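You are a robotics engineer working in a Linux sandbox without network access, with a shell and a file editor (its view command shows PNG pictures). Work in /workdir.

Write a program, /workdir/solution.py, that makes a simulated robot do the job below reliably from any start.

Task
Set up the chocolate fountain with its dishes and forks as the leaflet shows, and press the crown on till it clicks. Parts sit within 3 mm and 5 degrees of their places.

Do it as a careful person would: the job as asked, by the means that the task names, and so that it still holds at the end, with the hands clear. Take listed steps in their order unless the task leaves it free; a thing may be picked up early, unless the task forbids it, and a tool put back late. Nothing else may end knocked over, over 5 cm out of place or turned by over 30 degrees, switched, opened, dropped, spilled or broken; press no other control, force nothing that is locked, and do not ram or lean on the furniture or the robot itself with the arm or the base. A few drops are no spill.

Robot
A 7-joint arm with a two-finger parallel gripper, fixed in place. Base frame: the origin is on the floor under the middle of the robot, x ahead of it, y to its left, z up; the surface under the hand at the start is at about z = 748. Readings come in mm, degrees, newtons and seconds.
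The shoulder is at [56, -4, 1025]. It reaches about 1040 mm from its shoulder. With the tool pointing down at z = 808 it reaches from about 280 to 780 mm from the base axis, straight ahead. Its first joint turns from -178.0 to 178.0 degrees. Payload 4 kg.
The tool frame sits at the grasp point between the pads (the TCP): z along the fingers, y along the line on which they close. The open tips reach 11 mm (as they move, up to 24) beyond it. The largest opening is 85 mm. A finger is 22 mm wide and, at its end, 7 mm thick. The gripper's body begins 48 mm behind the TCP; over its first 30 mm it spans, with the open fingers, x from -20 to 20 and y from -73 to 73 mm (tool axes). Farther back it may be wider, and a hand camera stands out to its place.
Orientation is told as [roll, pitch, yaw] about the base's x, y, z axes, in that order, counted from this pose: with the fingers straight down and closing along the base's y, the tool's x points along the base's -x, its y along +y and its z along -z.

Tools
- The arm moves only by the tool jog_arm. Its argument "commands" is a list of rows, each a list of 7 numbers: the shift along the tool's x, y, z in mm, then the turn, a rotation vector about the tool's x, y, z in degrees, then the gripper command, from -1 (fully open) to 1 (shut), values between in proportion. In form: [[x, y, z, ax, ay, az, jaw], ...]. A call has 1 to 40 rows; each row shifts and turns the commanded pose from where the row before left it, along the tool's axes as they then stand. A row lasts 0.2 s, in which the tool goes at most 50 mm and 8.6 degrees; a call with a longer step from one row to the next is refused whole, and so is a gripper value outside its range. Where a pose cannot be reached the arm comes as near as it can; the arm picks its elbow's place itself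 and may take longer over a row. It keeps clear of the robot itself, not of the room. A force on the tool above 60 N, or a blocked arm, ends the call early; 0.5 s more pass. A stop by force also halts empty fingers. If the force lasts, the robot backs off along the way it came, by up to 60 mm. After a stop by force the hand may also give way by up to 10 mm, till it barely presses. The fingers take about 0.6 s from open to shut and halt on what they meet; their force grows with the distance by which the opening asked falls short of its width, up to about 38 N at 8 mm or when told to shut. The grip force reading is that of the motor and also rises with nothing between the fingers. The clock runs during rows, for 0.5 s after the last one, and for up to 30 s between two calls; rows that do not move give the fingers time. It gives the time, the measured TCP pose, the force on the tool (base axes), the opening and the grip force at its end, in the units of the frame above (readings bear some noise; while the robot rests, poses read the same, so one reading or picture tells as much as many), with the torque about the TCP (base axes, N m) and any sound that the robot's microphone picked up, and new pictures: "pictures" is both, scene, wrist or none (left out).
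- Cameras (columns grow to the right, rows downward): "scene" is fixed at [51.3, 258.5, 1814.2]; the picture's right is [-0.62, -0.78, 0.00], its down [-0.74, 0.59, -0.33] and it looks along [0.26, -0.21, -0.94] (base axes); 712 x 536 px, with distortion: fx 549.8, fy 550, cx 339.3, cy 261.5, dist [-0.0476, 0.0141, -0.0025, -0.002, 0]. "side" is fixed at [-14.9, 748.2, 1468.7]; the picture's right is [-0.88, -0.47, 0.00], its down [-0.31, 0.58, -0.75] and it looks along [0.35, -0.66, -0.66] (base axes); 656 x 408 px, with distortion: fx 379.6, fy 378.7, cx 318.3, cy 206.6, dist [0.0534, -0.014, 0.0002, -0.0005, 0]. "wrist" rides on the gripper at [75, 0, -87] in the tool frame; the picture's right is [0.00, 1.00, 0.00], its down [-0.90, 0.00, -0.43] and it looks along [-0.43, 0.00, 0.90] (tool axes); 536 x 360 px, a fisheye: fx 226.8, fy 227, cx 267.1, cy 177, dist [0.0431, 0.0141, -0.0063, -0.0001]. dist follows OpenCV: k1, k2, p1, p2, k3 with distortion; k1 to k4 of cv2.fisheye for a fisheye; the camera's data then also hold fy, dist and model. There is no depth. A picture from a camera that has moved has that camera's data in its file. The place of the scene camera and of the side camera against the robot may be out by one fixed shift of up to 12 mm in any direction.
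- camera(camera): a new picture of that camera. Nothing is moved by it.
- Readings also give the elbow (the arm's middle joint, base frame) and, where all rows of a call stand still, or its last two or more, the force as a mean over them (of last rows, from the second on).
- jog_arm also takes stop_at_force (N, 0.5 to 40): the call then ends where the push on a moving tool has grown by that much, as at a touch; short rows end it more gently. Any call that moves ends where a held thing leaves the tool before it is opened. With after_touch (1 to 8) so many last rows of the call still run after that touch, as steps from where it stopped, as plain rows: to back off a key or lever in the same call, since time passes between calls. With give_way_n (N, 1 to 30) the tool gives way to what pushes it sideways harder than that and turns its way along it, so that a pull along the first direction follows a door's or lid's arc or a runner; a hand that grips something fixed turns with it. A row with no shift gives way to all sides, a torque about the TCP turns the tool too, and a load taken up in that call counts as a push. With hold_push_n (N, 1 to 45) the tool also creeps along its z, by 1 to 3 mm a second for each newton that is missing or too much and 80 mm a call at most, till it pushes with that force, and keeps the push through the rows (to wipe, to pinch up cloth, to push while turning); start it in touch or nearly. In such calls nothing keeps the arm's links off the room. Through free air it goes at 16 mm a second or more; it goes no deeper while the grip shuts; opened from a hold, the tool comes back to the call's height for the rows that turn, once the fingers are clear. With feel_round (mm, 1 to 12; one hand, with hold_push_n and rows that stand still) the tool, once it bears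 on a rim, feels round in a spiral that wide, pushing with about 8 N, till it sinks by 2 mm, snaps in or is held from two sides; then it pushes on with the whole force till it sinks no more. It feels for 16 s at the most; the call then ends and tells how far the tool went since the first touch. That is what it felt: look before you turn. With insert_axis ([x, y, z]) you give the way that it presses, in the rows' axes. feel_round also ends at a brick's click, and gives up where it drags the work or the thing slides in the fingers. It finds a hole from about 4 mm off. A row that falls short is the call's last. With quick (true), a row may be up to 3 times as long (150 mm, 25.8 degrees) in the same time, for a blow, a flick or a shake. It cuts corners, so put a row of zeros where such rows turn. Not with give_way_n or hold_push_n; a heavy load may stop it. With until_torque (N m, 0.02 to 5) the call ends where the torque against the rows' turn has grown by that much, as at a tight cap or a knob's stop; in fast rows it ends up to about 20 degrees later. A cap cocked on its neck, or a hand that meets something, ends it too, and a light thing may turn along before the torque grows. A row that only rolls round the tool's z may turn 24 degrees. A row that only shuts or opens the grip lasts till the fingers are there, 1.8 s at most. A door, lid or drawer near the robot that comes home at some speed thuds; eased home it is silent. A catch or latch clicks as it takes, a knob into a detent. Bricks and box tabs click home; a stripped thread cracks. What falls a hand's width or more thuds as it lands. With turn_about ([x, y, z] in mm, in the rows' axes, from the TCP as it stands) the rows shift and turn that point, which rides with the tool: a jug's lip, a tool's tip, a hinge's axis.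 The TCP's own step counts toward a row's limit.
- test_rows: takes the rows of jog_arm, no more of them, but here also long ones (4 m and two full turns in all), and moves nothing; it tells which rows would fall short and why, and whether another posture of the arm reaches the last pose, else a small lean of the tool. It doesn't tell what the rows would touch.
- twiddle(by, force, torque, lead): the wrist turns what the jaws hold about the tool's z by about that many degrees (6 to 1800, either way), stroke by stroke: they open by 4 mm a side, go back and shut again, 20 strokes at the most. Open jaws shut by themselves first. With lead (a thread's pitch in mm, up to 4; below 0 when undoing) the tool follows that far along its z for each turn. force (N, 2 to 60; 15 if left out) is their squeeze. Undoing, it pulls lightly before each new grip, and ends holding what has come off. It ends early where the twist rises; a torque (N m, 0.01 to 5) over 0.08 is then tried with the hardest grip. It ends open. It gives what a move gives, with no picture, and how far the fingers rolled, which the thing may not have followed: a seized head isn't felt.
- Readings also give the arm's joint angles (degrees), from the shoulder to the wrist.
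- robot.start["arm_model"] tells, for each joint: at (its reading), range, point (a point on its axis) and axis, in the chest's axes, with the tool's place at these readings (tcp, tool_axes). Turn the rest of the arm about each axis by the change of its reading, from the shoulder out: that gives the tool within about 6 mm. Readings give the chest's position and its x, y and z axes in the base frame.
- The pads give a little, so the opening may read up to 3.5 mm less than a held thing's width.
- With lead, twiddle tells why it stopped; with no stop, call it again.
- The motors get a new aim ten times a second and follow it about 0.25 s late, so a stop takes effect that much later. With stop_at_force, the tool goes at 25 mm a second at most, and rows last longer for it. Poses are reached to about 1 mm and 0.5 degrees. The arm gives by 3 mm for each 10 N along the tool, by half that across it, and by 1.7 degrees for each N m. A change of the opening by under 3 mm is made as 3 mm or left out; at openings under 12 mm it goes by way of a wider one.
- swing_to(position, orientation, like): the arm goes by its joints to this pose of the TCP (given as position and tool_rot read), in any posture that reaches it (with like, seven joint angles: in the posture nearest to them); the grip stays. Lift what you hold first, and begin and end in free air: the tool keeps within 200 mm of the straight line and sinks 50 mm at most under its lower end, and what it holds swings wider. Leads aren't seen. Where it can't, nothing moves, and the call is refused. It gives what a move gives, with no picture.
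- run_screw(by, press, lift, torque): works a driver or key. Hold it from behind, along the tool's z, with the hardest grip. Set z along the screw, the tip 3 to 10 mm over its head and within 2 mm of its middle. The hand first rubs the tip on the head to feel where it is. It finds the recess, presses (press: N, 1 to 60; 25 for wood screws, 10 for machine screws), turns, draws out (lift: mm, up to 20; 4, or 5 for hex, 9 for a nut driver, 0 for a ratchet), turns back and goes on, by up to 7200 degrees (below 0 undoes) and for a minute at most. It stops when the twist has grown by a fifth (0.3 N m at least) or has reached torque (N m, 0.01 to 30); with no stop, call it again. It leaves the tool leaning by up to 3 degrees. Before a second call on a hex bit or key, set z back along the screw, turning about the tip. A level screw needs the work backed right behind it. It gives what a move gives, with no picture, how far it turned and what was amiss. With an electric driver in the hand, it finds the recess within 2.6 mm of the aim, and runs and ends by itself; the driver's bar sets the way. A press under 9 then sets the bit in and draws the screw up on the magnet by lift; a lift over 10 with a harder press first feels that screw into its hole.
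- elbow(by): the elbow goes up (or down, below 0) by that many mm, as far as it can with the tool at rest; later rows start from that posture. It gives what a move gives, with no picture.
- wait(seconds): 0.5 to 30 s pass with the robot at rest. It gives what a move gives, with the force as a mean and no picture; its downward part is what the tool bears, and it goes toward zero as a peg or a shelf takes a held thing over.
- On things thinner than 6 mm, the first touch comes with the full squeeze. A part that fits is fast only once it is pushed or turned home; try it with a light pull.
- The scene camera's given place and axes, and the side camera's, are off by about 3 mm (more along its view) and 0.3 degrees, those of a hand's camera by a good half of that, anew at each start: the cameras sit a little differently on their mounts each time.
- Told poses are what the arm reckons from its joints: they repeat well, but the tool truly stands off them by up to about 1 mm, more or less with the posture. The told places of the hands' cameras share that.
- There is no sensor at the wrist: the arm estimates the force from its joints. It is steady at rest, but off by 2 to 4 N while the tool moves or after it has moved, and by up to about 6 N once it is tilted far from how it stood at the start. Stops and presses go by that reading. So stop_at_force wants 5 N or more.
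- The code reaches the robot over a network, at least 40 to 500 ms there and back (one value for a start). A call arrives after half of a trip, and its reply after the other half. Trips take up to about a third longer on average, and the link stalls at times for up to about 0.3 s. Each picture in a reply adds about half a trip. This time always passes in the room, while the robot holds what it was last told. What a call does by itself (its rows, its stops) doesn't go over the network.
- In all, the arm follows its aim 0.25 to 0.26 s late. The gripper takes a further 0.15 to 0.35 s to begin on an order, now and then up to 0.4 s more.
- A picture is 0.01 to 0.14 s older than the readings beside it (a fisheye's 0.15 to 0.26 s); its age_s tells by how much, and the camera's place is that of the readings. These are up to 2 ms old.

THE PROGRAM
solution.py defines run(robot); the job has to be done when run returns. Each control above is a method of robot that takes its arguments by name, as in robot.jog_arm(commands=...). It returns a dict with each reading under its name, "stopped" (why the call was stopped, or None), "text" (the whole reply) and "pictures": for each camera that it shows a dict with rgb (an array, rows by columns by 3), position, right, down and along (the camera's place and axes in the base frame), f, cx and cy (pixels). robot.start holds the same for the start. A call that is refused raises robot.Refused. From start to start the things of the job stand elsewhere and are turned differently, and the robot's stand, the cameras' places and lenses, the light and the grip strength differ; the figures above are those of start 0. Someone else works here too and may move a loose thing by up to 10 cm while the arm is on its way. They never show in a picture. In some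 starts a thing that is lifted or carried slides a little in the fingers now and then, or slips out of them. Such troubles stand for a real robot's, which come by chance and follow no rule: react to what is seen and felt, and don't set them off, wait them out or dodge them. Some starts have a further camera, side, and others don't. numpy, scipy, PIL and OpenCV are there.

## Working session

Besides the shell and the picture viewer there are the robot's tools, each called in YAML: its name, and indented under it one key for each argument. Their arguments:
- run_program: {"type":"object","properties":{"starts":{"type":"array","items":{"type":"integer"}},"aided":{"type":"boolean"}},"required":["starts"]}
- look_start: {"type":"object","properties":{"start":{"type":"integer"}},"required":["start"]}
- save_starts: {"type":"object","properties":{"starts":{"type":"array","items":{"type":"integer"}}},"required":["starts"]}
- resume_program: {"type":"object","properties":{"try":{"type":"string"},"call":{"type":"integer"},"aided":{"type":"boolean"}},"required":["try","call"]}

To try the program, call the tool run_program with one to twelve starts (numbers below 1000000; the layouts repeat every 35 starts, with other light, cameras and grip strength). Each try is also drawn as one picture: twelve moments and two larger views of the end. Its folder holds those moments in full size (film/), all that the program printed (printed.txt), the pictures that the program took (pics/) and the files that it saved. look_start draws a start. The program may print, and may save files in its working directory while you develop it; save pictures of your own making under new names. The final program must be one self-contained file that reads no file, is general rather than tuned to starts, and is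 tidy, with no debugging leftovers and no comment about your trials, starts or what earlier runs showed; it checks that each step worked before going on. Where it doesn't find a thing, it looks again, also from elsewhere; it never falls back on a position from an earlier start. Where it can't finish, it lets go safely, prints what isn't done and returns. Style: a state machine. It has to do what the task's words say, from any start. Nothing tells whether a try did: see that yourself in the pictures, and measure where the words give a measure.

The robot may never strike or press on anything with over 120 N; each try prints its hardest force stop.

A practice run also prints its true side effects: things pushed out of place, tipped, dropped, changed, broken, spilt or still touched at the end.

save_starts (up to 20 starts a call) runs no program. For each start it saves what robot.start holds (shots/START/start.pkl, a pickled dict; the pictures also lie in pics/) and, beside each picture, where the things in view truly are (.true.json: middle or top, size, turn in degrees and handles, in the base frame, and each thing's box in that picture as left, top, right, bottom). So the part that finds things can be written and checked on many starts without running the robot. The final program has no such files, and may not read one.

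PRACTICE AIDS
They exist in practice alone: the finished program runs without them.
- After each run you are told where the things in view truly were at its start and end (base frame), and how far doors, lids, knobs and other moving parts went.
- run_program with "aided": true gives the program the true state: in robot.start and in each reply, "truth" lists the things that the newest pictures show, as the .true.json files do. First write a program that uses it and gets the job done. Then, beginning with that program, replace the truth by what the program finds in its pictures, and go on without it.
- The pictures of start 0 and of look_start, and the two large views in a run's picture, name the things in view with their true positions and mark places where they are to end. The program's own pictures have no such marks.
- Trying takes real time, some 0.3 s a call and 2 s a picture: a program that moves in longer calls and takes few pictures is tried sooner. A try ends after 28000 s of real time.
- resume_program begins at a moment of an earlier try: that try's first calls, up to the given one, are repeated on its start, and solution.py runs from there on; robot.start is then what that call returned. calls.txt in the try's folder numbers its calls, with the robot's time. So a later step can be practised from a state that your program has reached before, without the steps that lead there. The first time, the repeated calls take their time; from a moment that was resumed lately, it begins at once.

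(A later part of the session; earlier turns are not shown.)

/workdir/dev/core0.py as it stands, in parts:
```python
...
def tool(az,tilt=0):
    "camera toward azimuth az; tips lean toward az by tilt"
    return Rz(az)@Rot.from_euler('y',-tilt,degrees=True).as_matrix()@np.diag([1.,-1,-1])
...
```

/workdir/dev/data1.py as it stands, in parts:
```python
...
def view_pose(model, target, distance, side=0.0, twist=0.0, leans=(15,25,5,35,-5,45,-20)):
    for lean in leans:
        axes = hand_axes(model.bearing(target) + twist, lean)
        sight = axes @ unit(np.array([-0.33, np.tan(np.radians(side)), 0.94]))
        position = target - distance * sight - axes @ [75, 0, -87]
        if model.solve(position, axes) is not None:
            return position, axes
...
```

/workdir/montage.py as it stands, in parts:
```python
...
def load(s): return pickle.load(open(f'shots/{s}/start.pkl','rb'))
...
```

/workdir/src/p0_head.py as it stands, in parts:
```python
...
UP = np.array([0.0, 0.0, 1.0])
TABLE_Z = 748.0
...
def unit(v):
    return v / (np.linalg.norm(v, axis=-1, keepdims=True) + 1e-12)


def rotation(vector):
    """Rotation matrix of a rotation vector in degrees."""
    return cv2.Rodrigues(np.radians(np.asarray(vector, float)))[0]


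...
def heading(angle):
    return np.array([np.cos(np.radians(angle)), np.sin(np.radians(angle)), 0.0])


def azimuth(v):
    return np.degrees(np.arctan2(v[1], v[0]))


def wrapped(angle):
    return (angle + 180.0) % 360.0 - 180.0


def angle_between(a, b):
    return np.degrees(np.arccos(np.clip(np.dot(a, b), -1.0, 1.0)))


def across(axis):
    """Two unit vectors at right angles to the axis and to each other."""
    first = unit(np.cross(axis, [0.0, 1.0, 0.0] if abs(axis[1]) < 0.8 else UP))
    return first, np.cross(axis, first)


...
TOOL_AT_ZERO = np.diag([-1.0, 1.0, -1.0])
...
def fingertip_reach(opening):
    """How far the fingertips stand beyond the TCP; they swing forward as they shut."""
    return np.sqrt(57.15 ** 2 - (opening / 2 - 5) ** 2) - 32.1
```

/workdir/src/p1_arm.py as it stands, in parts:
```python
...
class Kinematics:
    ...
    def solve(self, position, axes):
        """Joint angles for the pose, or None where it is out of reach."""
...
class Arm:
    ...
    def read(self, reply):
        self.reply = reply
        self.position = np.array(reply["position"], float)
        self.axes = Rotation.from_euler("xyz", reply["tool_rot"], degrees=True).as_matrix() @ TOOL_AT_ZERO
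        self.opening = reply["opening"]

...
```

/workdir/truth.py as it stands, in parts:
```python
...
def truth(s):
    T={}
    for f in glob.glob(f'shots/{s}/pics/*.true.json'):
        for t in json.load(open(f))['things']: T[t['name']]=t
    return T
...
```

View /workdir/v/m1.jpg

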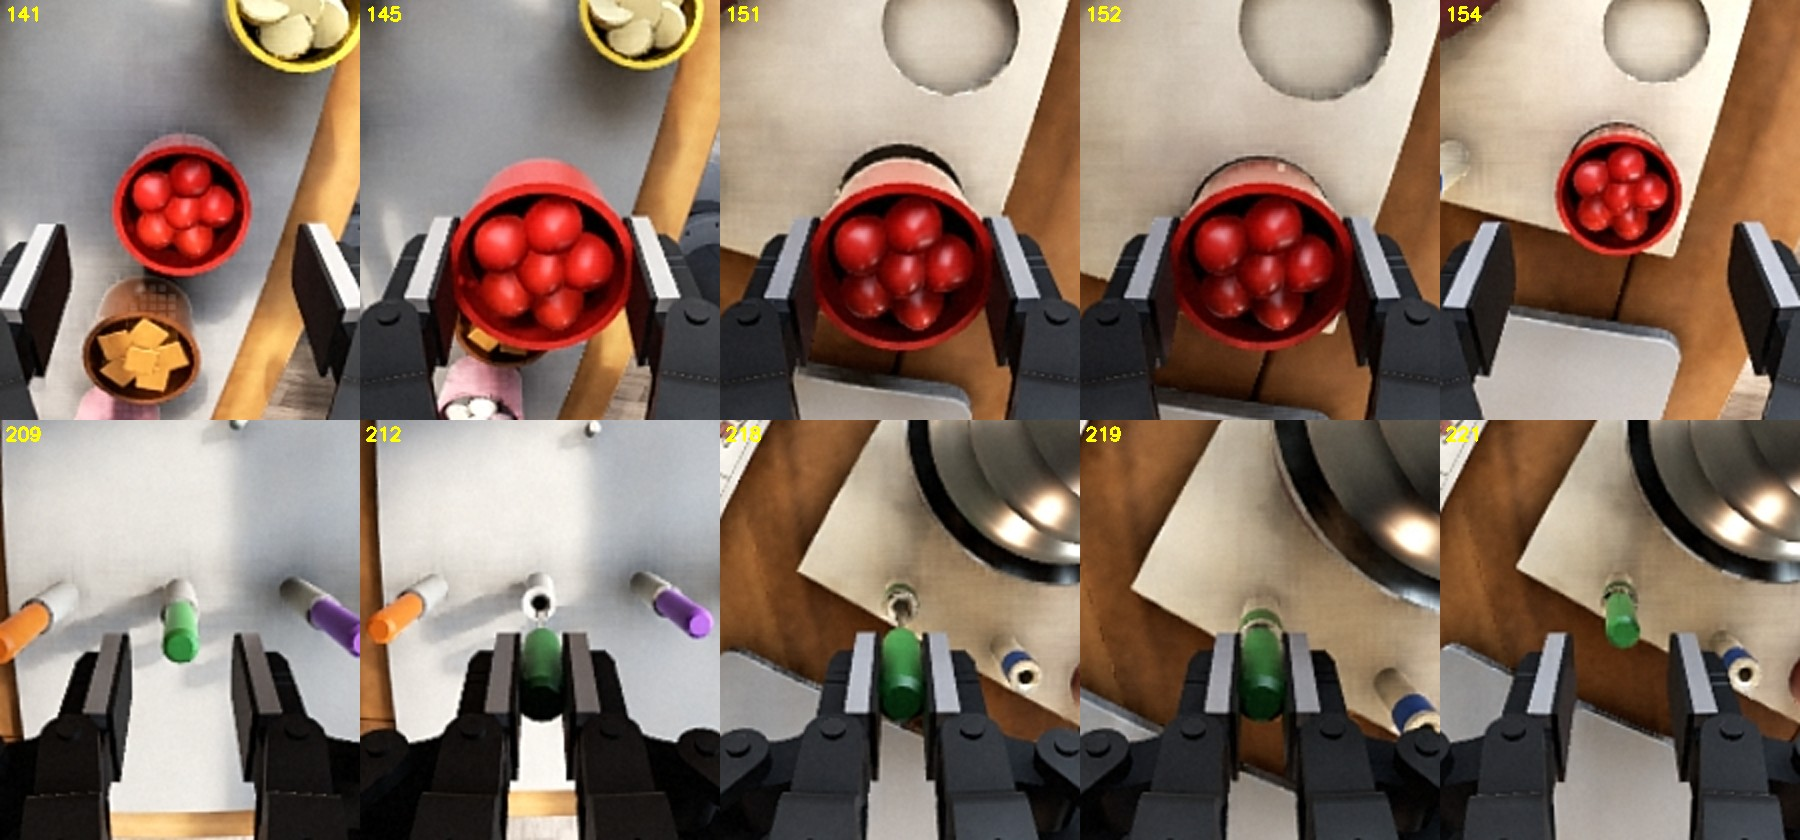

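```bash
cd /workdir; cat > src/p2_shapes.py <<'EOF'

# ---------------------------------------------------------------- what the things look like

@dataclass
class Pose:
    origin: np.ndarray
    turn: np.ndarray = field(default_factory=lambda: np.eye(3))

    @classmethod
    def along(cls, origin, axis):
        return cls(origin, np.column_stack([*across(axis), axis]))

    @property
    def axis(self):
        return self.turn[:, 2]

    @property
    def tilt(self):
        return angle_between(self.axis, UP)

    def world(self, points):
        return self.origin + np.asarray(points, float) @ self.turn.T

    def local(self, points):
        return (points - self.origin) @ self.turn

    def carrying(self, inner):
        return Pose(self.world(inner.origin), self.turn @ inner.turn)

    def relative(self, outer):
        return Pose(self.local(outer.origin), self.turn.T @ outer.turn)

    def moved(self, twist, pivot):
        """Shifted by twist[:3] and turned about the pivot by twist[3:]."""
        turn = rotation(twist[3:])
        return Pose(pivot + twist[:3] + turn @ (self.origin - pivot), turn @ self.turn)


def circle(radius, z, count):
    angles = (np.arange(count) + 0.5) * 2 * np.pi / count
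    cos, sin = np.cos(angles), np.sin(angles)
    return np.column_stack([radius * cos, radius * sin, np.full(count, z)]), np.column_stack([-sin, cos, 0 * cos])


class RoundShape:
    """A solid of revolution.

    profile: (radius, height, edge, side) round its section; `edge` tells how plainly that corner
    shows as a ring, `side` how plainly the wall from there to the next corner shows in outline.
    """

    def __init__(self, profile):
        self.profile = np.array(profile, float)
        radii, heights = self.profile[:, 0], self.profile[:, 1]
        self.radius, self.height = radii.max(), heights.max()
        self.middle = np.array([0, 0, (heights.min() + self.height) / 2])
        rise = np.diff(heights)
        rise[np.abs(rise) < 0.01] = 0.01
        self.slope = np.diff(radii) / rise
        self.offset = radii[:-1] - self.slope * heights[:-1]
        self.low = np.minimum(heights[:-1], heights[:-1] + rise)
        self.high = np.maximum(heights[:-1], heights[:-1] + rise)
        self.hull = np.vstack([circle(radius, z, 16)[0] for radius, z in self.profile[:, :2]])
        self.rings = []
        for radius, z, edge, _ in self.profile[self.profile[:, 2] > 0]:
            count = int(np.clip(1.6 * radius, 16, 56))
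            self.rings.append((*circle(radius, z, count), np.full(count, edge * 2 * np.pi * radius / count)))

    def hides(self, points, eye):
        """Which of the points the solid covers, seen from the eye."""
        ray = unit(eye - points)
        z, dz = points[:, 2:], ray[:, 2:]
        radius, growth = self.offset + self.slope * z, self.slope * dz
        a = (ray[:, :2] ** 2).sum(1)[:, None] - growth ** 2 + 1e-12
        b = (points * ray)[:, :2].sum(1)[:, None] - radius * growth
        c = (points[:, :2] ** 2).sum(1)[:, None] - radius ** 2
        root = b * b - a * c
        hidden = np.zeros(len(points), bool)
        for sign in (-1, 1):
            distance = (sign * np.sqrt(np.maximum(root, 0)) - b) / a
            level = z + distance * dz
            hidden |= ((root > 0) & (distance > 1.5) & (level >= self.low) & (level <= self.high)).any(1)
        return hidden

    def contours(self, eye):
        """Points, directions and weights of the edges that show from the eye."""
        pieces = list(self.rings)
        for (r1, z1, _, side), (r2, z2, _, _) in zip(self.profile[:-1], self.profile[1:]):
            if not side:
                continue
            cosine = (r1 + (r2 - r1) / (z2 - z1) * (eye[2] - z1)) / (np.hypot(*eye[:2]) + 1e-9)
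            if abs(cosine) >= 1:
                continue
            length = np.hypot(r2 - r1, z2 - z1)
            count = int(length / 4) + 1
            for sign in (-1, 1):
                outward = heading(azimuth(eye) + sign * np.degrees(np.arccos(cosine)))
                first, line = (r1 + 0.02) * outward + z1 * UP, (r2 - r1) * outward + (z2 - z1) * UP
                points = first + np.outer((np.arange(count) + 0.5) / count, line)
                pieces.append((points, np.tile(unit(line), (count, 1)), np.full(count, side * length / count)))
        points, directions, weights = (np.concatenate(column) for column in zip(*pieces))
        shown = ~self.hides(points, eye)
        return points[shown], directions[shown], weights[shown]


def tier_shape(rim, bore, collar, top):
    neck = top - 14
    return RoundShape([(rim, 0.8, 1, 0.5), (0.72 * rim, 0.55 * neck, 0, 0.5), (collar, neck, 0, 0.5),
                       (collar, top, 0.7, 0), (bore, top, 1.5, 0), (bore, neck - 3, 0.5, 0), (rim - 2, 0, 0, 0)])


BASIN = RoundShape([(5, 3, 1, 0), (5, 0, 0, 0), (49, 0, 0, 0.7), (69.5, 30, 1, 0), (47.5, 3, 0.5, 0),
                    (26, 3, 0, 0), (26, 19, 0.7, 0), (21.2, 19, 1, 0), (21.2, 3, 0, 0), (5, 3, 0, 0)])
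AUGER = RoundShape([(0, 0, 0, 0), (7.8, 0, 1, 1), (7.8, 120, 0.5, 0), (4, 120, 0, 1), (4, 130, 1, 0), (0, 130, 0, 0)])
TOWER = RoundShape([(8.5, 0, 0.5, 0), (20.5, 0, 1, 1), (20.5, 46, 0.7, 0), (17.7, 46, 0, 1), (17.7, 76, 0.7, 0),
                    (15.3, 76, 0, 1), (15.3, 106, 0.7, 0), (12.8, 106, 0, 1), (12.8, 136, 1, 0),
                    (8.5, 136, 1.5, 0), (8.5, 0, 0, 0)])
CROWN = RoundShape([(13, 0, 0, 0), (17, 0, 0.7, 1), (17, 13, 0, 1), (21, 24, 1, 0), (14, 13, 0.5, 0),
                    (8.5, 13, 1.5, 0), (8.5, 9, 0, 0), (13, 9, 0, 0), (13, 0, 0, 0)])
DISH = RoundShape([(0, 0, 0, 0), (21.5, 0, 0.7, 1), (24, 37, 1, 0), (21.3, 37, 1, 0), (21, 34, 0, 0), (0, 39, 0, 0)])
FORK = RoundShape([(0, 54, 0, 0), (6.3, 54, 1, 1), (6.3, 101, 1, 0), (0, 102, 0, 0)])


class TrayShape:
    """The fountain's base with its tray; the origin is on the table under the fountain's axis."""

    TOP = 16.0
    CORNERS = np.array([(82, 130, TOP), (-162, 130, TOP), (-162, -130, TOP), (82, -130, TOP)])
    HOLDERS = {"green": (22, 108), "blue": (-52, 108), "orange": (22, -108), "purple": (-52, -108)}
    RECESSES = {"strawberry": (-126, 96), "marshmallow": (-126, 32), "banana": (-126, -32), "fudge": (-126, -96)}
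    DRUM = RoundShape([(59, TOP, 0, 0), (57, 60.5, 0.5, 0), (51, 60.5, 0.5, 0), (51, 56, 0, 0), (0, 56, 0, 0)])
    HOLDER = RoundShape([(9.5, TOP, 0, 0), (9.5, 70, 2, 0), (3.8, 70, 2, 0), (3.8, TOP, 0, 0)])
    RECESS = RoundShape([(22.5, TOP, 0.7, 0), (22.5, 8, 0, 0)])
    middle = np.array([-40, 0, 40.0])

    def __init__(self):
        self.members = [(self.DRUM, np.zeros(3))]
        self.members += [(self.HOLDER, np.array([x, y, 0.0])) for x, y in self.HOLDERS.values()]
        self.members += [(self.RECESS, np.array([x, y, 0.0])) for x, y in self.RECESSES.values()]

    def contours(self, eye):
        pieces = []
        for shape, place in self.members:
            points, directions, weights = shape.contours(eye - place)
            pieces.append((points + place, directions, weights))
        for first, last in zip(self.CORNERS, np.roll(self.CORNERS, 1, 0)):
            points = np.linspace(first, last, 26)[1:-1]
            pieces.append((points, np.tile(unit(last - first), (24, 1)), np.full(24, 4.0)))
        points, directions, weights = (np.concatenate(column) for column in zip(*pieces))
        shown = ~self.DRUM.hides(points, eye)
        return points[shown], directions[shown], weights[shown]


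TRAY = TrayShape()


def hand_blocks(opening):
    """The fingers, their links and the palm as blocks: eight corners each, in the tool frame."""
    half, tip = opening / 2, fingertip_reach(opening)
    sections = [(11, [(half, tip), (half + 7.5, tip), (half + 7.5, tip - 38), (half, tip - 38)]),
                (13.5, [(half + 7, tip - 20), (half + 26, tip - 48), (half + 24, tip - 58), (half + 2, tip - 44)]),
                (19.5, [(half + 3, tip - 42), (half + 14, tip - 42), (20, -84), (6, -78)]),
                (10, [(half + 18, tip - 46), (half + 31, tip - 48), (half / 3 + 60, -88), (half / 3 + 46, -88)]),
                (30, [(0, -68), (38, -72), (42, -110), (0, -110)])]
    return np.array([[(x, side * y, z) for x in (-depth, depth) for y, z in section]
                     for depth, section in sections for side in (-1, 1)])

EOF
cat > src/p3_vision.py <<'EOF'

# ---------------------------------------------------------------- seeing

class View:
    """A wrist picture with its camera, its edges and a mask of where the room shows in it."""

    DIRECTIONS = 12

    def __init__(self, picture, tool, opening, mount):
        self.tool, self.opening = tool, opening
        left, _, right = np.linalg.svd(np.array([picture["right"], picture["down"], picture["along"]]).T)
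        self.told = Pose(np.array(picture["position"], float), left @ right)
        self.focal = np.array([picture["f"], picture.get("fy", picture["f"])])
        self.centre = np.array([picture["cx"], picture["cy"]])
        self.distortion = np.array(picture["dist"], float)
        self.rgb = cv2.GaussianBlur(picture["rgb"].astype(np.float32), (0, 0), 0.7)
        self.size = np.array(self.rgb.shape[1::-1])
        red, green, blue = np.moveaxis(np.sqrt(self.rgb / 255), 2, 0)
        channels = np.dstack([(red + green + blue) / 3, red - green, blue - (red + green) / 2])
        self.slope_x = cv2.Scharr(channels, -1, 1, 0, scale=1 / 32)
        self.slope_y = cv2.Scharr(channels, -1, 0, 1, scale=1 / 32)
        self.edge_maps = None
        self.remount(mount)

    def remount(self, mount):
        """Corrects the camera's told place by the mount's shift and turn, and masks the hand."""
        self.camera = self.told.carrying(Pose(mount[:3], rotation(mount[3:])))
        self.mask = np.zeros(self.rgb.shape[:2], np.uint8)
        cv2.circle(self.mask, self.centre.astype(int).tolist(), int(self.size[0] * 0.47), 1, -1)
        self.mask[:3] = self.mask[-3:] = 0
        for block in hand_blocks(self.opening):
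            self.cover(self.tool.world((block[:, None] + block).reshape(-1, 3) / 2))

    def cover(self, points):
        """Masks a convex thing that stands in the way."""
        outline = cv2.convexHull(self.project(points).round().astype(np.int32))
        cv2.fillConvexPoly(self.mask, outline, 0)
        cv2.polylines(self.mask, [outline], True, 0, 2)

    def project(self, points, camera=None):
        local = (camera or self.camera).local(points)
        off_axis = np.hypot(local[..., 0], local[..., 1]) + 1e-9
        angle = np.minimum(np.arctan2(off_axis, local[..., 2]), 1.6)
        scale = angle * np.polyval([*self.distortion[::-1], 1], angle * angle) / off_axis
        return local[..., :2] * scale[..., None] * self.focal + self.centre

    def point_at_height(self, pixel, z):
        flat = (pixel - self.centre) / self.focal
        radius = np.linalg.norm(flat) + 1e-9
        angles = np.linspace(0, 1.5, 200)
        angle = np.interp(radius, angles * np.polyval([*self.distortion[::-1], 1], angles ** 2), angles)
        ray = self.camera.turn @ [*(flat / radius * np.sin(angle)), np.cos(angle)]
        return self.camera.origin + ray * (z - self.camera.origin[2]) / min(ray[2], -0.05)

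    def cells(self, pixels):
        cells = np.clip(np.rint(pixels).astype(int), 0, self.size - 1)
        return cells[..., 1], cells[..., 0]

    def shows(self, pixels):
        return self.mask[self.cells(pixels)] > 0

    def outline(self, shape, pose):
        """Points of the shape's edges, with their pixels, their normals in the picture and weights."""
        points, directions, weights = shape.contours(pose.local(self.camera.origin))
        points, directions = pose.world(points), directions @ pose.turn.T
        pixels = self.project(points)
        along = self.project(points + 0.1 * directions) - pixels
        weights = weights * np.linalg.norm(np.cross(directions, unit(points - self.camera.origin)), axis=1)
        return points, pixels, unit(along[:, ::-1] * [1, -1]), weights

    @staticmethod
    def plainness(contrast):
        contrast = np.maximum(contrast - 0.003, 0)
        return contrast / (contrast + 0.012)

    def edges_across(self, pixels, normals, reach):
        """Offsets along the normals, and for each pixel how plain an edge lies at each offset."""
        offsets = np.arange(-reach, reach + 0.01, 0.25)
        spots = (pixels[:, None] + normals[:, None] * offsets[:, None]).astype(np.float32)
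        dx, dy = (cv2.remap(slope, spots, None, cv2.INTER_CUBIC) for slope in (self.slope_x, self.slope_y))
        nx, ny = normals[:, 0, None, None], normals[:, 1, None, None]
        step, skew = np.linalg.norm(dx * nx + dy * ny, axis=2), np.linalg.norm(dy * nx - dx * ny, axis=2)
        peak = (step >= np.roll(step, 1, 1)) & (step > np.roll(step, -1, 1)) & self.shows(spots)
        peak[:, [0, -1]] = False
        return offsets, peak * self.plainness(step - 1.3 * skew)

    def nearby_edges(self):
        """For each direction of the normal, a map of how plain an edge lies within two pixels."""
        if self.edge_maps is None:
            xx, yy = (self.slope_x ** 2).sum(2), (self.slope_y ** 2).sum(2)
            xy = (self.slope_x * self.slope_y).sum(2)
            angle, contrast = np.arctan2(2 * xy, xx - yy) / 2, np.sqrt(np.hypot(xx - yy, 2 * xy))
            rows, columns = np.indices(angle.shape, np.float32)
            ahead, behind = (cv2.remap(contrast, columns + sign * np.cos(angle), rows + sign * np.sin(angle),
                                       cv2.INTER_LINEAR) for sign in (1, -1))
            edges = self.plainness(contrast) * (contrast >= np.maximum(ahead, behind)) * self.mask
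            maps = []
            for direction in np.arange(self.DIRECTIONS) * np.pi / self.DIRECTIONS:
                aligned = edges * np.clip(6 * np.abs(np.cos(angle - direction)) - 5, 0, 1).astype(np.float32)
                near = np.maximum(cv2.dilate(aligned, np.ones((3, 3))), 0.6 * cv2.dilate(aligned, np.ones((5, 5))))
                maps.append(np.where(self.mask > 0, near, UNSEEN))
            self.edge_maps = np.array(maps, np.float32)
        return self.edge_maps


UNSEEN = 0.25
RANDOM = np.random.default_rng(0)


def edge_rates(view, points, pixels, normals, pivot, freedom):
    """How many pixels each edge moves along its normal for each row of `freedom`."""
    shifts = freedom[:, None, :3] + np.cross(np.radians(freedom[:, None, 3:]), points - pivot)
    return ((view.project(points + 0.01 * shifts) - pixels) * normals).sum(2).T * 100


def blurred(edges, width):
    """Spreads each edge over about `width` pixels to either side."""
    spread = edges.copy()
    for shift in range(1, int(9 * width)):
        weight = np.exp(-0.5 * (shift / 4 / width) ** 2)
        spread[:, shift:] = np.maximum(spread[:, shift:], weight * edges[:, :-shift])
        spread[:, :-shift] = np.maximum(spread[:, :-shift], weight * edges[:, shift:])
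    return spread


def agreement(shape, pose, views):
    """The share of the shape's edges that the views confirm, from 0 to 1."""
    scores = []
    for view in views:
        _, pixels, normals, weights = view.outline(shape, pose)
        offsets, edges = view.edges_across(pixels, normals, 2.5)
        found = (edges * np.exp(-0.5 * (offsets / 0.8) ** 2)).max(1)
        shown = view.shows(pixels)
        weights = np.where(shown, weights, 0.15 * weights)
        scores.append((weights @ np.where(shown, found, UNSEEN), weights.sum()))
    return float(np.divide(*np.sum(scores, 0)))


def fit(shape, pose, views, freedom, pivot=None):
    """The pose near the given one at which the shape's edges lie best on those of the views.

    Each row of `freedom` is a shift and a turn by which the pose is likely to be off.
    """
    local_pivot = shape.middle if pivot is None else pivot
    total = np.zeros(len(freedom))
    for spread, width in ((1.0, 1.3), (0.5, 0.9), (0.2, 0.6)):
        pivot = pose.world(local_pivot)
        tables = []
        for view in views:
            points, pixels, normals, weights = view.outline(shape, pose)
            offsets, edges = view.edges_across(pixels, normals, 12)
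            edges = np.where(view.shows(pixels)[:, None], blurred(edges, width), 0)
            tables.append((edge_rates(view, points, pixels, normals, pivot, freedom), edges * weights[:, None],
                           weights * view.shows(pixels)))
        rates, edges, weights = (np.concatenate(column) for column in zip(*tables))
        best, cloud = np.zeros(len(freedom)), spread * np.eye(len(freedom))
        for count in (900, 300, 300, 200):
            trials = best + RANDOM.normal(size=(count, len(freedom))) @ cloud
            trials[0] = best
            cells = np.clip(np.rint((trials @ rates.T - offsets[0]) * 4).astype(int), 0, len(offsets) - 1)
            scores = edges[np.arange(len(edges)), cells].sum(1) / (weights.sum() + 1e-9)
            scores -= 0.006 * ((total + trials) ** 2).sum(1)
            elite = trials[np.argsort(-scores)[:16]]
            best, cloud = elite[0], 0.8 * np.linalg.cholesky(np.cov(elite.T) + 1e-6 * np.eye(len(freedom))).T
        total += best
        pose = pose.moved(best @ freedom, pivot)
    for _ in range(2):
        pivot = pose.world(local_pivot)
        matches = [(view, *matched_edges(view, shape, pose)) for view in views]
        rates = np.vstack([edge_rates(view, *match[:3], pivot, freedom) for view, *match in matches])
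        step = weighted_step(rates, *(np.concatenate([match[i] for match in matches]) for i in (4, 5)), total)
        total += step
        pose = pose.moved(step @ freedom, pivot)
    return pose


def matched_edges(view, shape, pose):
    """The shape's edge points, their pixels and normals, how far off the picture's edges lie, and weights."""
    points, pixels, normals, _ = view.outline(shape, pose)
    offsets, edges = view.edges_across(pixels, normals, 2.5)
    edges = edges / (1 + (offsets / 0.7) ** 2)
    return points, pixels, normals, offsets[edges.argmax(1)], edges.max(1) * view.shows(pixels)


def weighted_step(rates, misses, weights, so_far):
    """A least-squares step that is drawn toward undoing `so_far`, all in units of the likely error."""
    weighted = rates.T * weights
    return np.linalg.solve(weighted @ rates + np.eye(len(so_far)), weighted @ misses - so_far)


def loose(pose, shift, tilt):
    """Freedom to shift in every direction and to tilt the axis."""
    return np.vstack([shift * np.eye(3, 6), tilt * np.hstack([np.zeros((2, 3)), pose.turn[:, :2].T])])


def level(shift, rise, turn=0.0):
    """Freedom of a thing that stands upright."""
    return np.diag([shift, shift, rise, 0, 0, turn])[[0, 1, 2, 5] if turn else [0, 1, 2]]


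TILE, TILE_STEP = 45.0, 3.0
TILE_SHIFTS = np.stack(np.meshgrid(*[np.arange(-21, 21.1, TILE_STEP)] * 2), -1).reshape(-1, 2)


def scan(shape, poses, views, tint=None):
    """Slides each pose over a tile of the table; gives the best place of each, with its score."""
    results = []
    for pose in poses:
        scores = np.zeros(len(TILE_SHIFTS))
        for view in views:
            points, pixels, normals, weights = view.outline(shape, pose)
            thinned = slice(None, None, len(points) // 50 + 1)
            bins = np.rint(np.arctan2(normals[thinned, 1], normals[thinned, 0]) / np.pi * view.DIRECTIONS)
            cells = view.cells(slid(view, points[thinned]))
            found = view.nearby_edges()[(bins.astype(int) % view.DIRECTIONS, *cells)]
            score = found @ weights[thinned] / weights[thinned].sum()
            scores += score * (tint(view, pose) if tint else 1) / len(views)
        best = scores.argmax()
        results.append((scores[best], Pose(pose.origin + [*TILE_SHIFTS[best], 0], pose.turn)))
    return sorted(results, key=lambda result: -result[0])


def slid(view, points):
    """Pixels of the points for each shift within a tile."""
    pixels = view.project(points)
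    rates = (view.project(points + np.eye(3)[:2, None]) - pixels).reshape(2, -1)
    return pixels + (TILE_SHIFTS @ rates).reshape(len(TILE_SHIFTS), -1, 2)

EOF
cat > dev/lib.py <<'EOF'
import pickle,glob,sys,time,json,os
import numpy as np
np.set_printoptions(precision=2,suppress=True,linewidth=170)
for _f in sorted(glob.glob('/workdir/src/p[0-9]_*.py')): exec(compile(open(_f).read(),_f,'exec'))
def loadviews(f,mount=np.zeros(6)):
    V=pickle.load(open(f,'rb')); out=[]
    for v in V:
        w=View(v['pic'],Pose(v['position'],v['axes']),v['opening'],mount); w.tag=v['tag']; w.truth={t['name']:t for t in v.get('truth') or []}; w.raw=v['pic']['rgb']; out.append(w)
    return out
def logviews(f,mount=np.zeros(6)):
    out=[]
    for d in pickle.load(open(f,'rb')):
        if 'wrist' in (d.get('pictures') or {}):
            R=Rotation.from_euler('xyz',d['tool_rot'],degrees=True).as_matrix()@TOOL_AT_ZERO
            w=View(d['pictures']['wrist'],Pose(np.array(d['position']),R),d['opening'],mount); w.truth={t['name']:t for t in d.get('truth') or []}; w.raw=d['pictures']['wrist']['rgb']; out.append(w)
    return out
def overlay(v,items=(),sc=2,mask=False,box=None):
    im=cv2.resize(v.raw[:,:,::-1],None,fx=sc,fy=sc,interpolation=cv2.INTER_CUBIC)
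    if mask:
        cs,_=cv2.findContours(cv2.resize(v.mask,None,fx=sc,fy=sc,interpolation=cv2.INTER_NEAREST),cv2.RETR_LIST,cv2.CHAIN_APPROX_NONE); cv2.drawContours(im,cs,-1,(255,0,255),1)
    for shape,pose in items:
        _,px,_,_=v.outline(shape,pose)
        for u in px[v.shows(px)]: cv2.circle(im,tuple(((u+.5)*sc-.5).round().astype(int).tolist()),1,(0,255,0),-1)
    if box is not None:
        (x,y),h=box; im=cv2.getRectSubPix(im,(int(2*h*sc),int(2*h*sc)),(float((x+.5)*sc),float((y+.5)*sc)))
    return im
def sheet(ims,cols,out='/workdir/v/m1.jpg',size=None):
    if size: ims=[cv2.resize(i,(size,size),interpolation=cv2.INTER_AREA) for i in ims]
    ims=list(ims)
    while len(ims)%cols: ims.append(ims[0]*0)
    cv2.imwrite(out,np.vstack([np.hstack(ims[i:i+cols]) for i in range(0,len(ims),cols)]),[1,90])
def true_tray(t): 
    R=rotation([0,0,t['yaw']+90]); return Pose(np.array([*t['centre'][:2],748.])+R@[40,0,0],R)
EOF
cat > dev/t1.py <<'EOF'
exec(open('/workdir/dev/lib.py').read())
m=np.array([-.6,2.6,.2,0,0,0])
V=logviews('runs/006_start14/log.pkl',m); print(len(V),[v.opening for v in V][:14])
W=logviews('runs/004_start14/log.pkl',m) if os.path.exists('runs/004_start14/log.pkl') else loadviews('runs/008_start5/views.pkl')
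sheet([overlay(v,mask=True,sc=1.6)[220:] for v in (W[3],V[1],V[7],V[14])],2)
EOF
python dev/t1.py
```

```text
43 [65.2, 52.0, 52.0, 52.0, 52.0, 63.2, 32.4, 15.1, 15.1, 15.1, 15.1, 30.1, 41.9, 25.2]
```

View /workdir/v/m1.jpg

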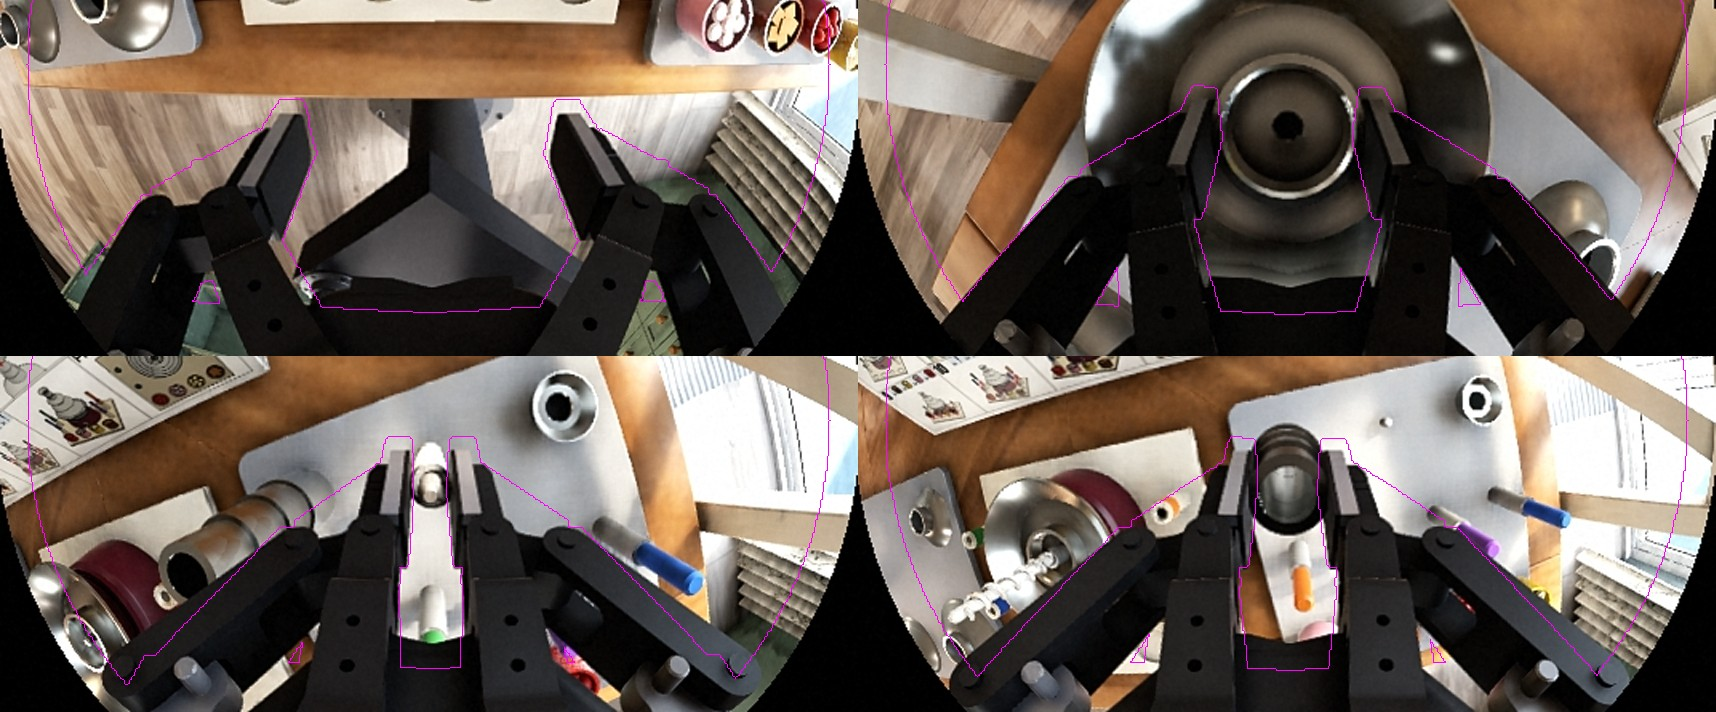

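```bash
cd /workdir; python - <<'EOF'
import re
s=open('src/p2_shapes.py').read()
s=s.replace("(30, [(0, -68), (38, -72), (42, -110), (0, -110)])","(30, [(0, -59), (38, -63), (42, -110), (0, -110)])")
open('src/p2_shapes.py','w').write(s)
s=open('src/p3_vision.py').read()
s+='''
def tiles(centre, reach):
    steps = np.arange(-np.ceil(reach / TILE - 0.5), reach / TILE + 0.5) * TILE
    return [centre + [x, y, 0] for x in steps for y in steps if np.hypot(x, y) < reach + 0.6 * TILE]


def best_fit(shape, ranked, views, freedom, count, judge=None):
    """Fits the best few different guesses; gives the score and pose of the winner."""
    tried, results = [], [(0.0, None)]
    for _, guess in ranked:
        middle = guess.world(shape.middle)
        if any(np.linalg.norm(middle - other.world(shape.middle)) < 12
               and np.abs(guess.turn - other.turn).max() < 0.2 for other in tried):
            continue
        tried.append(guess)
        pose = fit(shape, guess, views, freedom(guess))
        results.append((judge(pose) if judge else agreement(shape, pose, views), pose))
        if len(tried) == count:
            break
    return max(results, key=lambda result: result[0])


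def drum_spots(view):
    """Where on the table the larger patches of the fountain base's dark red lie."""
    hue, saturation, value = np.moveaxis(cv2.cvtColor(view.rgb / 255, cv2.COLOR_RGB2HSV), 2, 0)
    red = (np.abs(wrapped(hue - 345)) < 20) & (saturation > 0.45) & (value > 0.08) & (view.mask > 0)
    _, _, stats, middles = cv2.connectedComponentsWithStats(red.astype(np.uint8))
    largest = [i for i in 1 + np.argsort(-stats[1:, cv2.CC_STAT_AREA])[:2] if stats[i, cv2.CC_STAT_AREA] > 150]
    return [view.point_at_height(middles[i], TABLE_Z + 50) - 50 * UP for i in largest]


def search_tray(views, places, yaws):
    guesses = [Pose(place, rotation([0, 0, yaw])) for place in places for yaw in yaws]
    return best_fit(TRAY, scan(TRAY, guesses, views), views, lambda _: level(3, 1.5, 1.5), 4)


def calibrate(views, trays):
    """The tray's pose and the camera mount's error, from views that each have the tray fitted."""
    tray_freedom, mount_freedom = level(5, 0.7, 2), np.array([2, 2, 2.5, 0.2, 0.2, 0.2])
    start, state = trays[0], np.zeros(10)

    def unpack(state):
        return start.moved(state[:4] @ tray_freedom, start.origin), state[4:] * mount_freedom

    def misses(state):
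        tray, mount = unpack(state)
        return np.concatenate([
            ((targets - view.project(tray.world(points), view.told.carrying(Pose(mount[:3], rotation(mount[3:])))))
             * normals).sum(1) for view, points, targets, normals, _ in matches])

    for _ in range(3):
        matches = []
        for view, tray in zip(views, trays):
            points, pixels, normals, offsets, weights = matched_edges(view, TRAY, tray)
            matches.append((view, tray.local(points), pixels + offsets[:, None] * normals, normals, weights))
        for _ in range(2):
            miss = misses(state)
            rates = np.column_stack([(miss - misses(state + nudge)) * 100 for nudge in np.eye(10) / 100])
            state = state + weighted_step(rates, miss, 0.1 * np.concatenate([match[4] for match in matches]), state)
        tray, mount = unpack(state)
        trays = [tray] * len(views)
        for view in views:
            view.remount(mount)
    return tray, mount

'''
open('src/p3_vision.py','w').write(s)
EOF
cat > dev/t2.py <<'EOF'
exec(open('/workdir/dev/lib.py').read())
M={}; ims=[]
for f in sorted(glob.glob('runs/00[89]*/views.pkl')):
    V=loadviews(f); t0=time.time()
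    s,p=search_tray(V[:1],drum_spots(V[0]),np.arange(0,360,4.))
    T=true_tray(V[0].truth['chocolate fountain base'])
    out=f'{f[5:16]} {s:.2f} {p.origin-T.origin} {time.time()-t0:.1f}s |'
    P=[]
    for v in V[1:4]:
        s,q=search_tray([v],[p.origin],azimuth(p.turn[:,0])+np.array([-2,0,2]))
        if s<.4: s,q=search_tray([v],tiles(p.origin,110),azimuth(p.turn[:,0])+np.arange(-12,13,4)); p=q; out+='(moved)'
        out+=f' {s:.2f}'; P.append(q)
    tray,m=calibrate(V[1:4],P); T=true_tray(V[3].truth['chocolate fountain base']); M[f]=(m,tray.origin,tray.turn)
    print(out,'|',np.array([agreement(TRAY,tray,[v]) for v in V[1:4]]),tray.origin-T.origin,round(azimuth(tray.turn[:,0])-azimuth(T.turn[:,0]),2),m)
    if 'start31' in f: ims=[overlay(v,[(TRAY,tray)],sc=3,box=((268,150),150)) for v in V[1:3]]
sheet(ims,2); pickle.dump(M,open('dev/mounts.pkl','wb'))
EOF
python dev/t2.py
```

```text
008_start0/ 0.59 [1.19 2.15 0.34] 0.8s | 0.64 0.71 0.66 | [0.65 0.69 0.66] [0.28 0.27 0.57] -0.13 [-0.62  0.37  0.43 -0.13  0.06  0.03]
008_start12 0.44 [2.34 4.8  3.82] 0.7s | 0.58 0.57 0.60 | [0.55 0.51 0.59] [-0.89  0.79  1.19] -0.14 [ 1.18  0.94  0.87 -0.12  0.07 -0.01]
008_start31 0.41 [ 3.07  1.5  -0.16] 0.7s | 0.67 0.64 0.64 | [0.65 0.62 0.64] [-0.72 -0.84 -0.15] -0.3 [-0.26  1.8   1.02 -0.11 -0.05 -0.02]
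008_start5/ 0.64 [1.49 1.12 1.56] 0.7s | 0.72 0.71 0.71 | [0.71 0.69 0.71] [ 0.61 -0.06  0.66] 0.04 [ 0.78  0.71  0.84 -0.12 -0.01 -0.02]
009_start37 0.65 [ 3.03  0.53 -2.71] 0.7s | 0.72 0.71 0.70 | [0.7  0.65 0.69] [ 0.04  0.08 -3.36] -0.16 [ 0.23  0.78 -0.52 -0.02 -0.02 -0.02]
009_start38 0.54 [ 3.68 -1.86  0.79] 0.6s | 0.66 0.61 0.64 | [0.65 0.62 0.64] [ 0.14 -0.5  -0.88] 0.07 [-0.99  1.31  0.36 -0.1  -0.07 -0.02]
009_start41 0.50 [-1.78 -1.31  0.76] 0.5s | 0.63 0.64 0.65 | [0.63 0.64 0.65] [-1.29 -1.12 -1.68] 0.3 [ 0.07  0.08 -0.04  0.    0.07  0.02]
009_start52 0.44 [ 5.62 -7.58 -1.02] 0.7s | 0.67 0.67 0.67 | [0.61 0.52 0.65] [ 1.39 -0.51 -5.65] -0.25 [-0.19  0.03 -2.18  0.09 -0.04 -0.02]
009_start55 0.61 [ 0.82  2.24 -1.83] 0.5s | 0.66 0.70 0.66 | [0.65 0.7  0.66] [-0.06  0.82 -3.25] -0.02 [-0.44 -0.35 -0.39 -0.04  0.01  0.  ]
009_start62 0.59 [ 3.65  0.09 -2.13] 0.7s | 0.72 0.69 0.70 | [0.69 0.61 0.68] [ 1.17  0.66 -2.81] 0.19 [ 0.38  2.53 -0.14 -0.07 -0.04 -0.04]
009_start64 0.56 [ 2.03 -0.78  1.21] 0.7s | 0.67 0.67 0.67 | [0.66 0.61 0.66] [ 0.52 -0.43 -0.2 ] -0.27 [-0.48  0.    0.65 -0.06  0.01  0.04]
009_start68 0.43 [-2.81 -0.62  2.19] 0.7s | 0.60(moved) 0.59 0.55 | [0.04 0.09 0.18] [29.07  3.43  0.93] -0.17 [22.58  5.78  2.32 -0.4   1.04  0.13]
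```

View /workdir/v/m1.jpg

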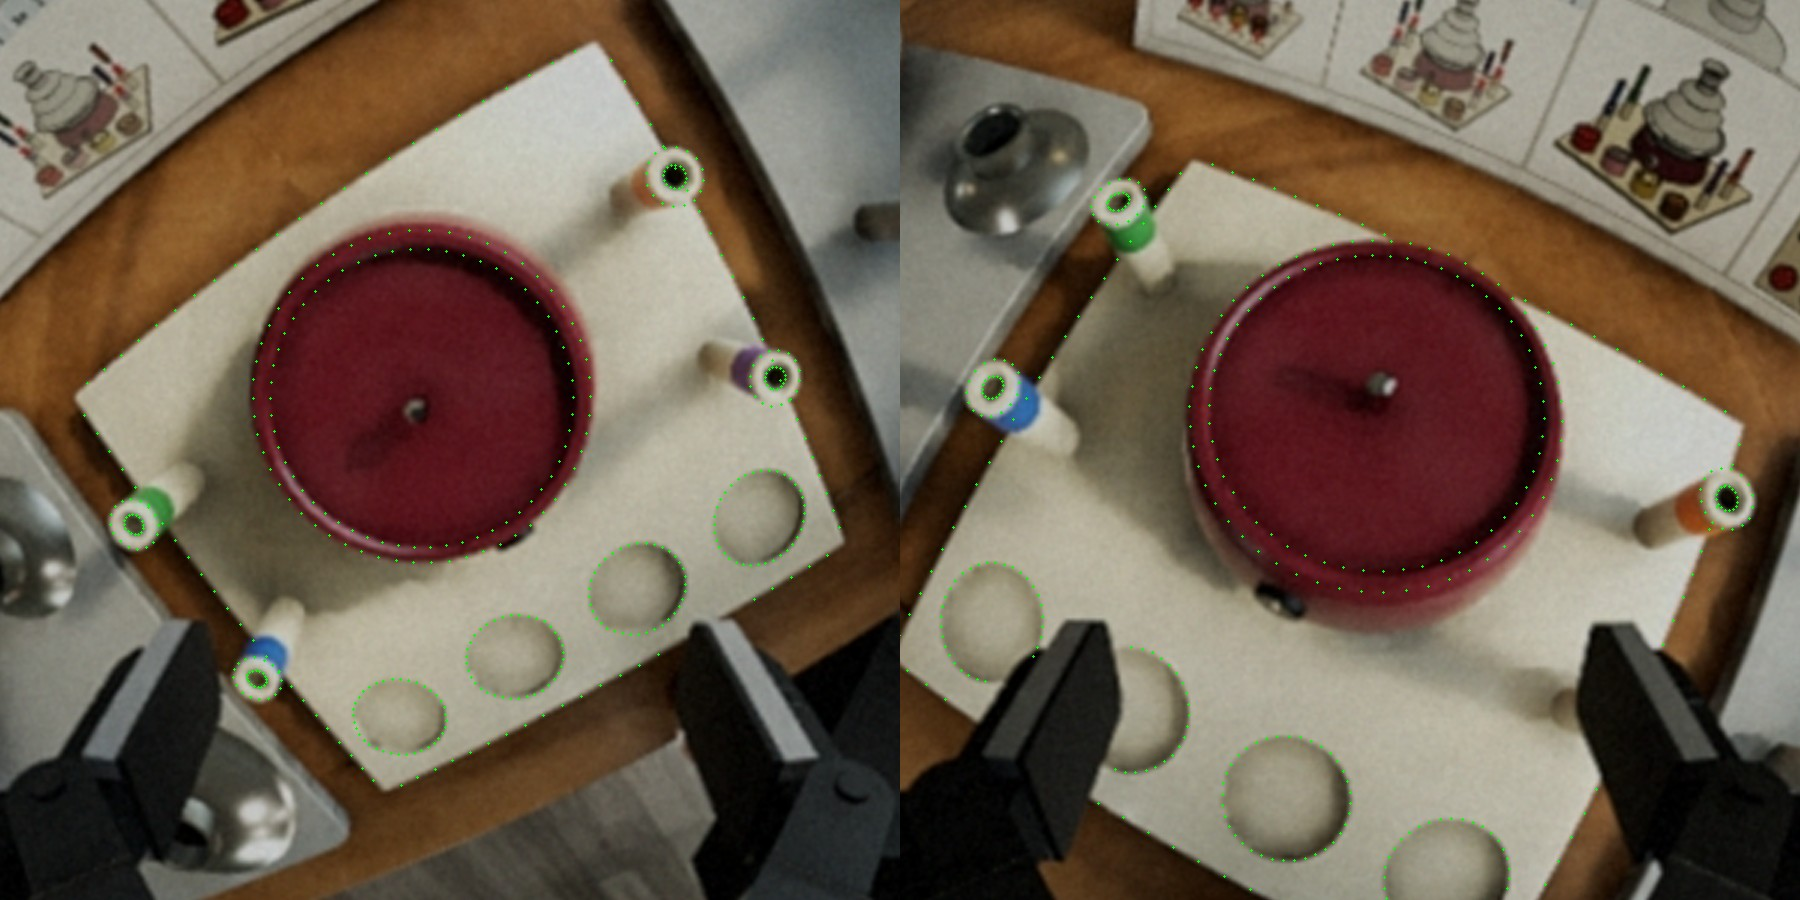

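```bash
cd /workdir; python - <<'EOF'
s=open('src/p3_vision.py').read()
s=s.replace("np.array([2, 2, 2.5, 0.2, 0.2, 0.2])","np.array([2, 2, 4, 0.2, 0.2, 0.2])")
s=s.replace("start, state = trays[0], np.zeros(10)","start, state = Pose(np.array([*trays[0].origin[:2], TABLE_Z]), trays[0].turn), np.zeros(10)")
s=s.replace("level(5, 0.7, 2)","level(5, 0.5, 2)").replace("0.1 * np.concatenate([match[4]","0.3 * np.concatenate([match[4]")
open('src/p3_vision.py','w').write(s)
s=open('dev/t2.py').read()
s=s.replace("    tray,m=calibrate(V[1:4],P);","    k=1 if 'moved' in out else 0\n    tray,m=calibrate(V[1+k:4],P[k:]);")
s=s.replace("    if 'start31'","""    for v in V[1+k:4]:
        pts,px,nn,off,w=matched_edges(v,TRAY,tray); L=tray.local(pts)
        for sh,pl in TRAY.members:
            for r,z,e,_ in sh.profile:
                sel=(abs(np.hypot(*(L-pl)[:,:2].T)-r)<.1)&(abs(L[:,2]-z)<.1)&(w>.2)
                if e and sel.any():
                    rate=((v.project(tray.world(L[sel]+.1*unit((L[sel]-pl)*[1,1,0])))-px[sel])*nn[sel]).sum(1)*10; G.setdefault((r,z),[]).extend(off[sel]/rate)
        for ax,val in ((0,82),(0,-162),(1,130),(1,-130)):
            sel=(abs(L[:,ax]-val)<.01)&(w>.2); rate=((v.project(tray.world(L[sel]+.1*np.eye(3)[ax]))-px[sel])*nn[sel]).sum(1)*10; G.setdefault((ax,val),[]).extend(off[sel]/rate)
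    if 'start31'""").replace("M={};","M={}; G={};")+"\nfor k,g in G.items(): print(k,len(g),np.percentile(g,[25,50,75]))\n"
open('dev/t2.py','w').write(s)
EOF
python dev/t2.py | cut -c1-12,48-
```

```text
008_start0/ .71 0.66 | [0.65 0.71 0.66] [ 0.31  0.28 -0.13] -0.14 [-0.95 -0.15  1.09 -0.2   0.13  0.06]
008_start12 .57 0.60 | [0.57 0.57 0.6 ] [-0.8   0.91 -0.49] -0.1 [ 1.12  0.68  2.41 -0.1   0.1  -0.04]
008_start31 7 0.64 0.64 | [0.65 0.64 0.65] [-0.72 -0.83 -0.54] -0.29 [-0.21  1.7   1.4  -0.12 -0.06 -0.03]
008_start5/ .71 0.71 | [0.71 0.71 0.71] [ 0.66  0.02 -0.14] 0.07 [ 0.93  0.52  1.58 -0.13 -0.04 -0.06]
009_start37 2 0.71 0.70 | [0.71 0.7  0.7 ] [-0.12 -0.18 -0.67] -0.18 [ 0.51  0.74 -3.02 -0.17 -0.08 -0.02]
009_start38 6 0.61 0.64 | [0.65 0.61 0.64] [ 0.1  -0.51 -0.35] 0.09 [-0.93  1.29 -0.14 -0.14 -0.08 -0.03]
009_start41 3 0.64 0.65 | [0.63 0.63 0.64] [-1.34 -1.18 -0.56] 0.29 [-0.13  0.18 -1.1  -0.04  0.11  0.04]
009_start52 7 0.67 0.67 | [0.63 0.62 0.67] [ 1.22 -0.92 -0.82] -0.26 [-0.11  0.29 -7.11 -0.11 -0.06 -0.03]
009_start55 6 0.70 0.66 | [0.64 0.7  0.66] [-0.18  0.79 -0.25] -0.03 [-0.53  0.04 -3.27 -0.15  0.03  0.  ]
009_start62 2 0.69 0.70 | [0.72 0.69 0.7 ] [ 1.05  0.42 -0.27] 0.2 [ 0.61  2.66 -2.57 -0.18 -0.08 -0.05]
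009_start64 7 0.67 0.67 | [0.67 0.64 0.66] [ 0.57 -0.4  -0.81] -0.32 [-0.55 -0.23  1.26 -0.08  0.01  0.09]
009_start68 0(moved) 0.59 0.55 | [0.05 0.58 0.55] [-2.4  -1.32  0.02] -0.24 [-0.03 -0.66  1.01  0.08 -0.04 -0.03]
(np.float64(8 -0.27  0.28]
(np.float64(5 -0.    0.29]
(np.float64( -0.    0.58]
(np.float64( -0.57 -0.25]
(np.float64(5 -0.   -0.  ]
(0, 82) 793 
(0, -162) 61
(1, 130) 687
(1, -130) 55
```

```bash
cd /workdir; cat >> dev/t2.py <<'EOF'
H={}
for f,(m,o,R) in M.items():
    if 'start68' in f: continue
    V=loadviews(f,m); tray=Pose(o,R)
    for i,(sh,pl) in enumerate(TRAY.members):
        p=fit(sh,tray.carrying(Pose(pl)),V[1:4],level(.7,.7)); H.setdefault(tuple(pl[:2]),[]).append(tray.local(p.origin)-pl)
for k,h in H.items(): print(np.array(k),np.mean(h,0),np.std(h,0))
EOF
python dev/t2.py | tail -18 | sed 's/np.float64//g'
```

```text
((57.0), (60.5)) 1442 [-0.68 -0.27  0.28]
((51.0), (60.5)) 1454 [-0.45 -0.    0.29]
((9.5), (70.0)) 1772 [-0.29 -0.    0.58]
((3.8), (70.0)) 2027 [-0.94 -0.57 -0.25]
((22.5), (16.0)) 4318 [-0.35 -0.   -0.  ]
(0, 82) 793 [-0.32  0.    0.3 ]
(0, -162) 618 [-0.33 -0.    0.39]
(1, 130) 687 [0.  0.  0.4]
(1, -130) 558 [-0.32 -0.    0.34]
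[0. 0.] [-0.    0.   -0.36] [0.16 0.17 0.47]
[ 22. 108.] [-0.04  0.13 -0.17] [0.11 0.09 0.19]
[-52. 108.] [-0.16 -0.01 -0.  ] [0.06 0.12 0.18]
[  22. -108.] [ 0.1  -0.27  0.07] [0.11 0.08 0.11]
[ -52. -108.] [-0.15 -0.3   0.06] [0.11 0.12 0.06]
[-126.   96.] [ 0.09  0.02 -0.16] [0.12 0.08 0.12]
[-126.   32.] [-0.03  0.11 -0.21] [0.07 0.06 0.1 ]
[-126.  -32.] [-0.03  0.07 -0.31] [0.07 0.07 0.08]
[-126.  -96.] [ 0.    0.04 -0.26] [0.06 0.08 0.1 ]
```

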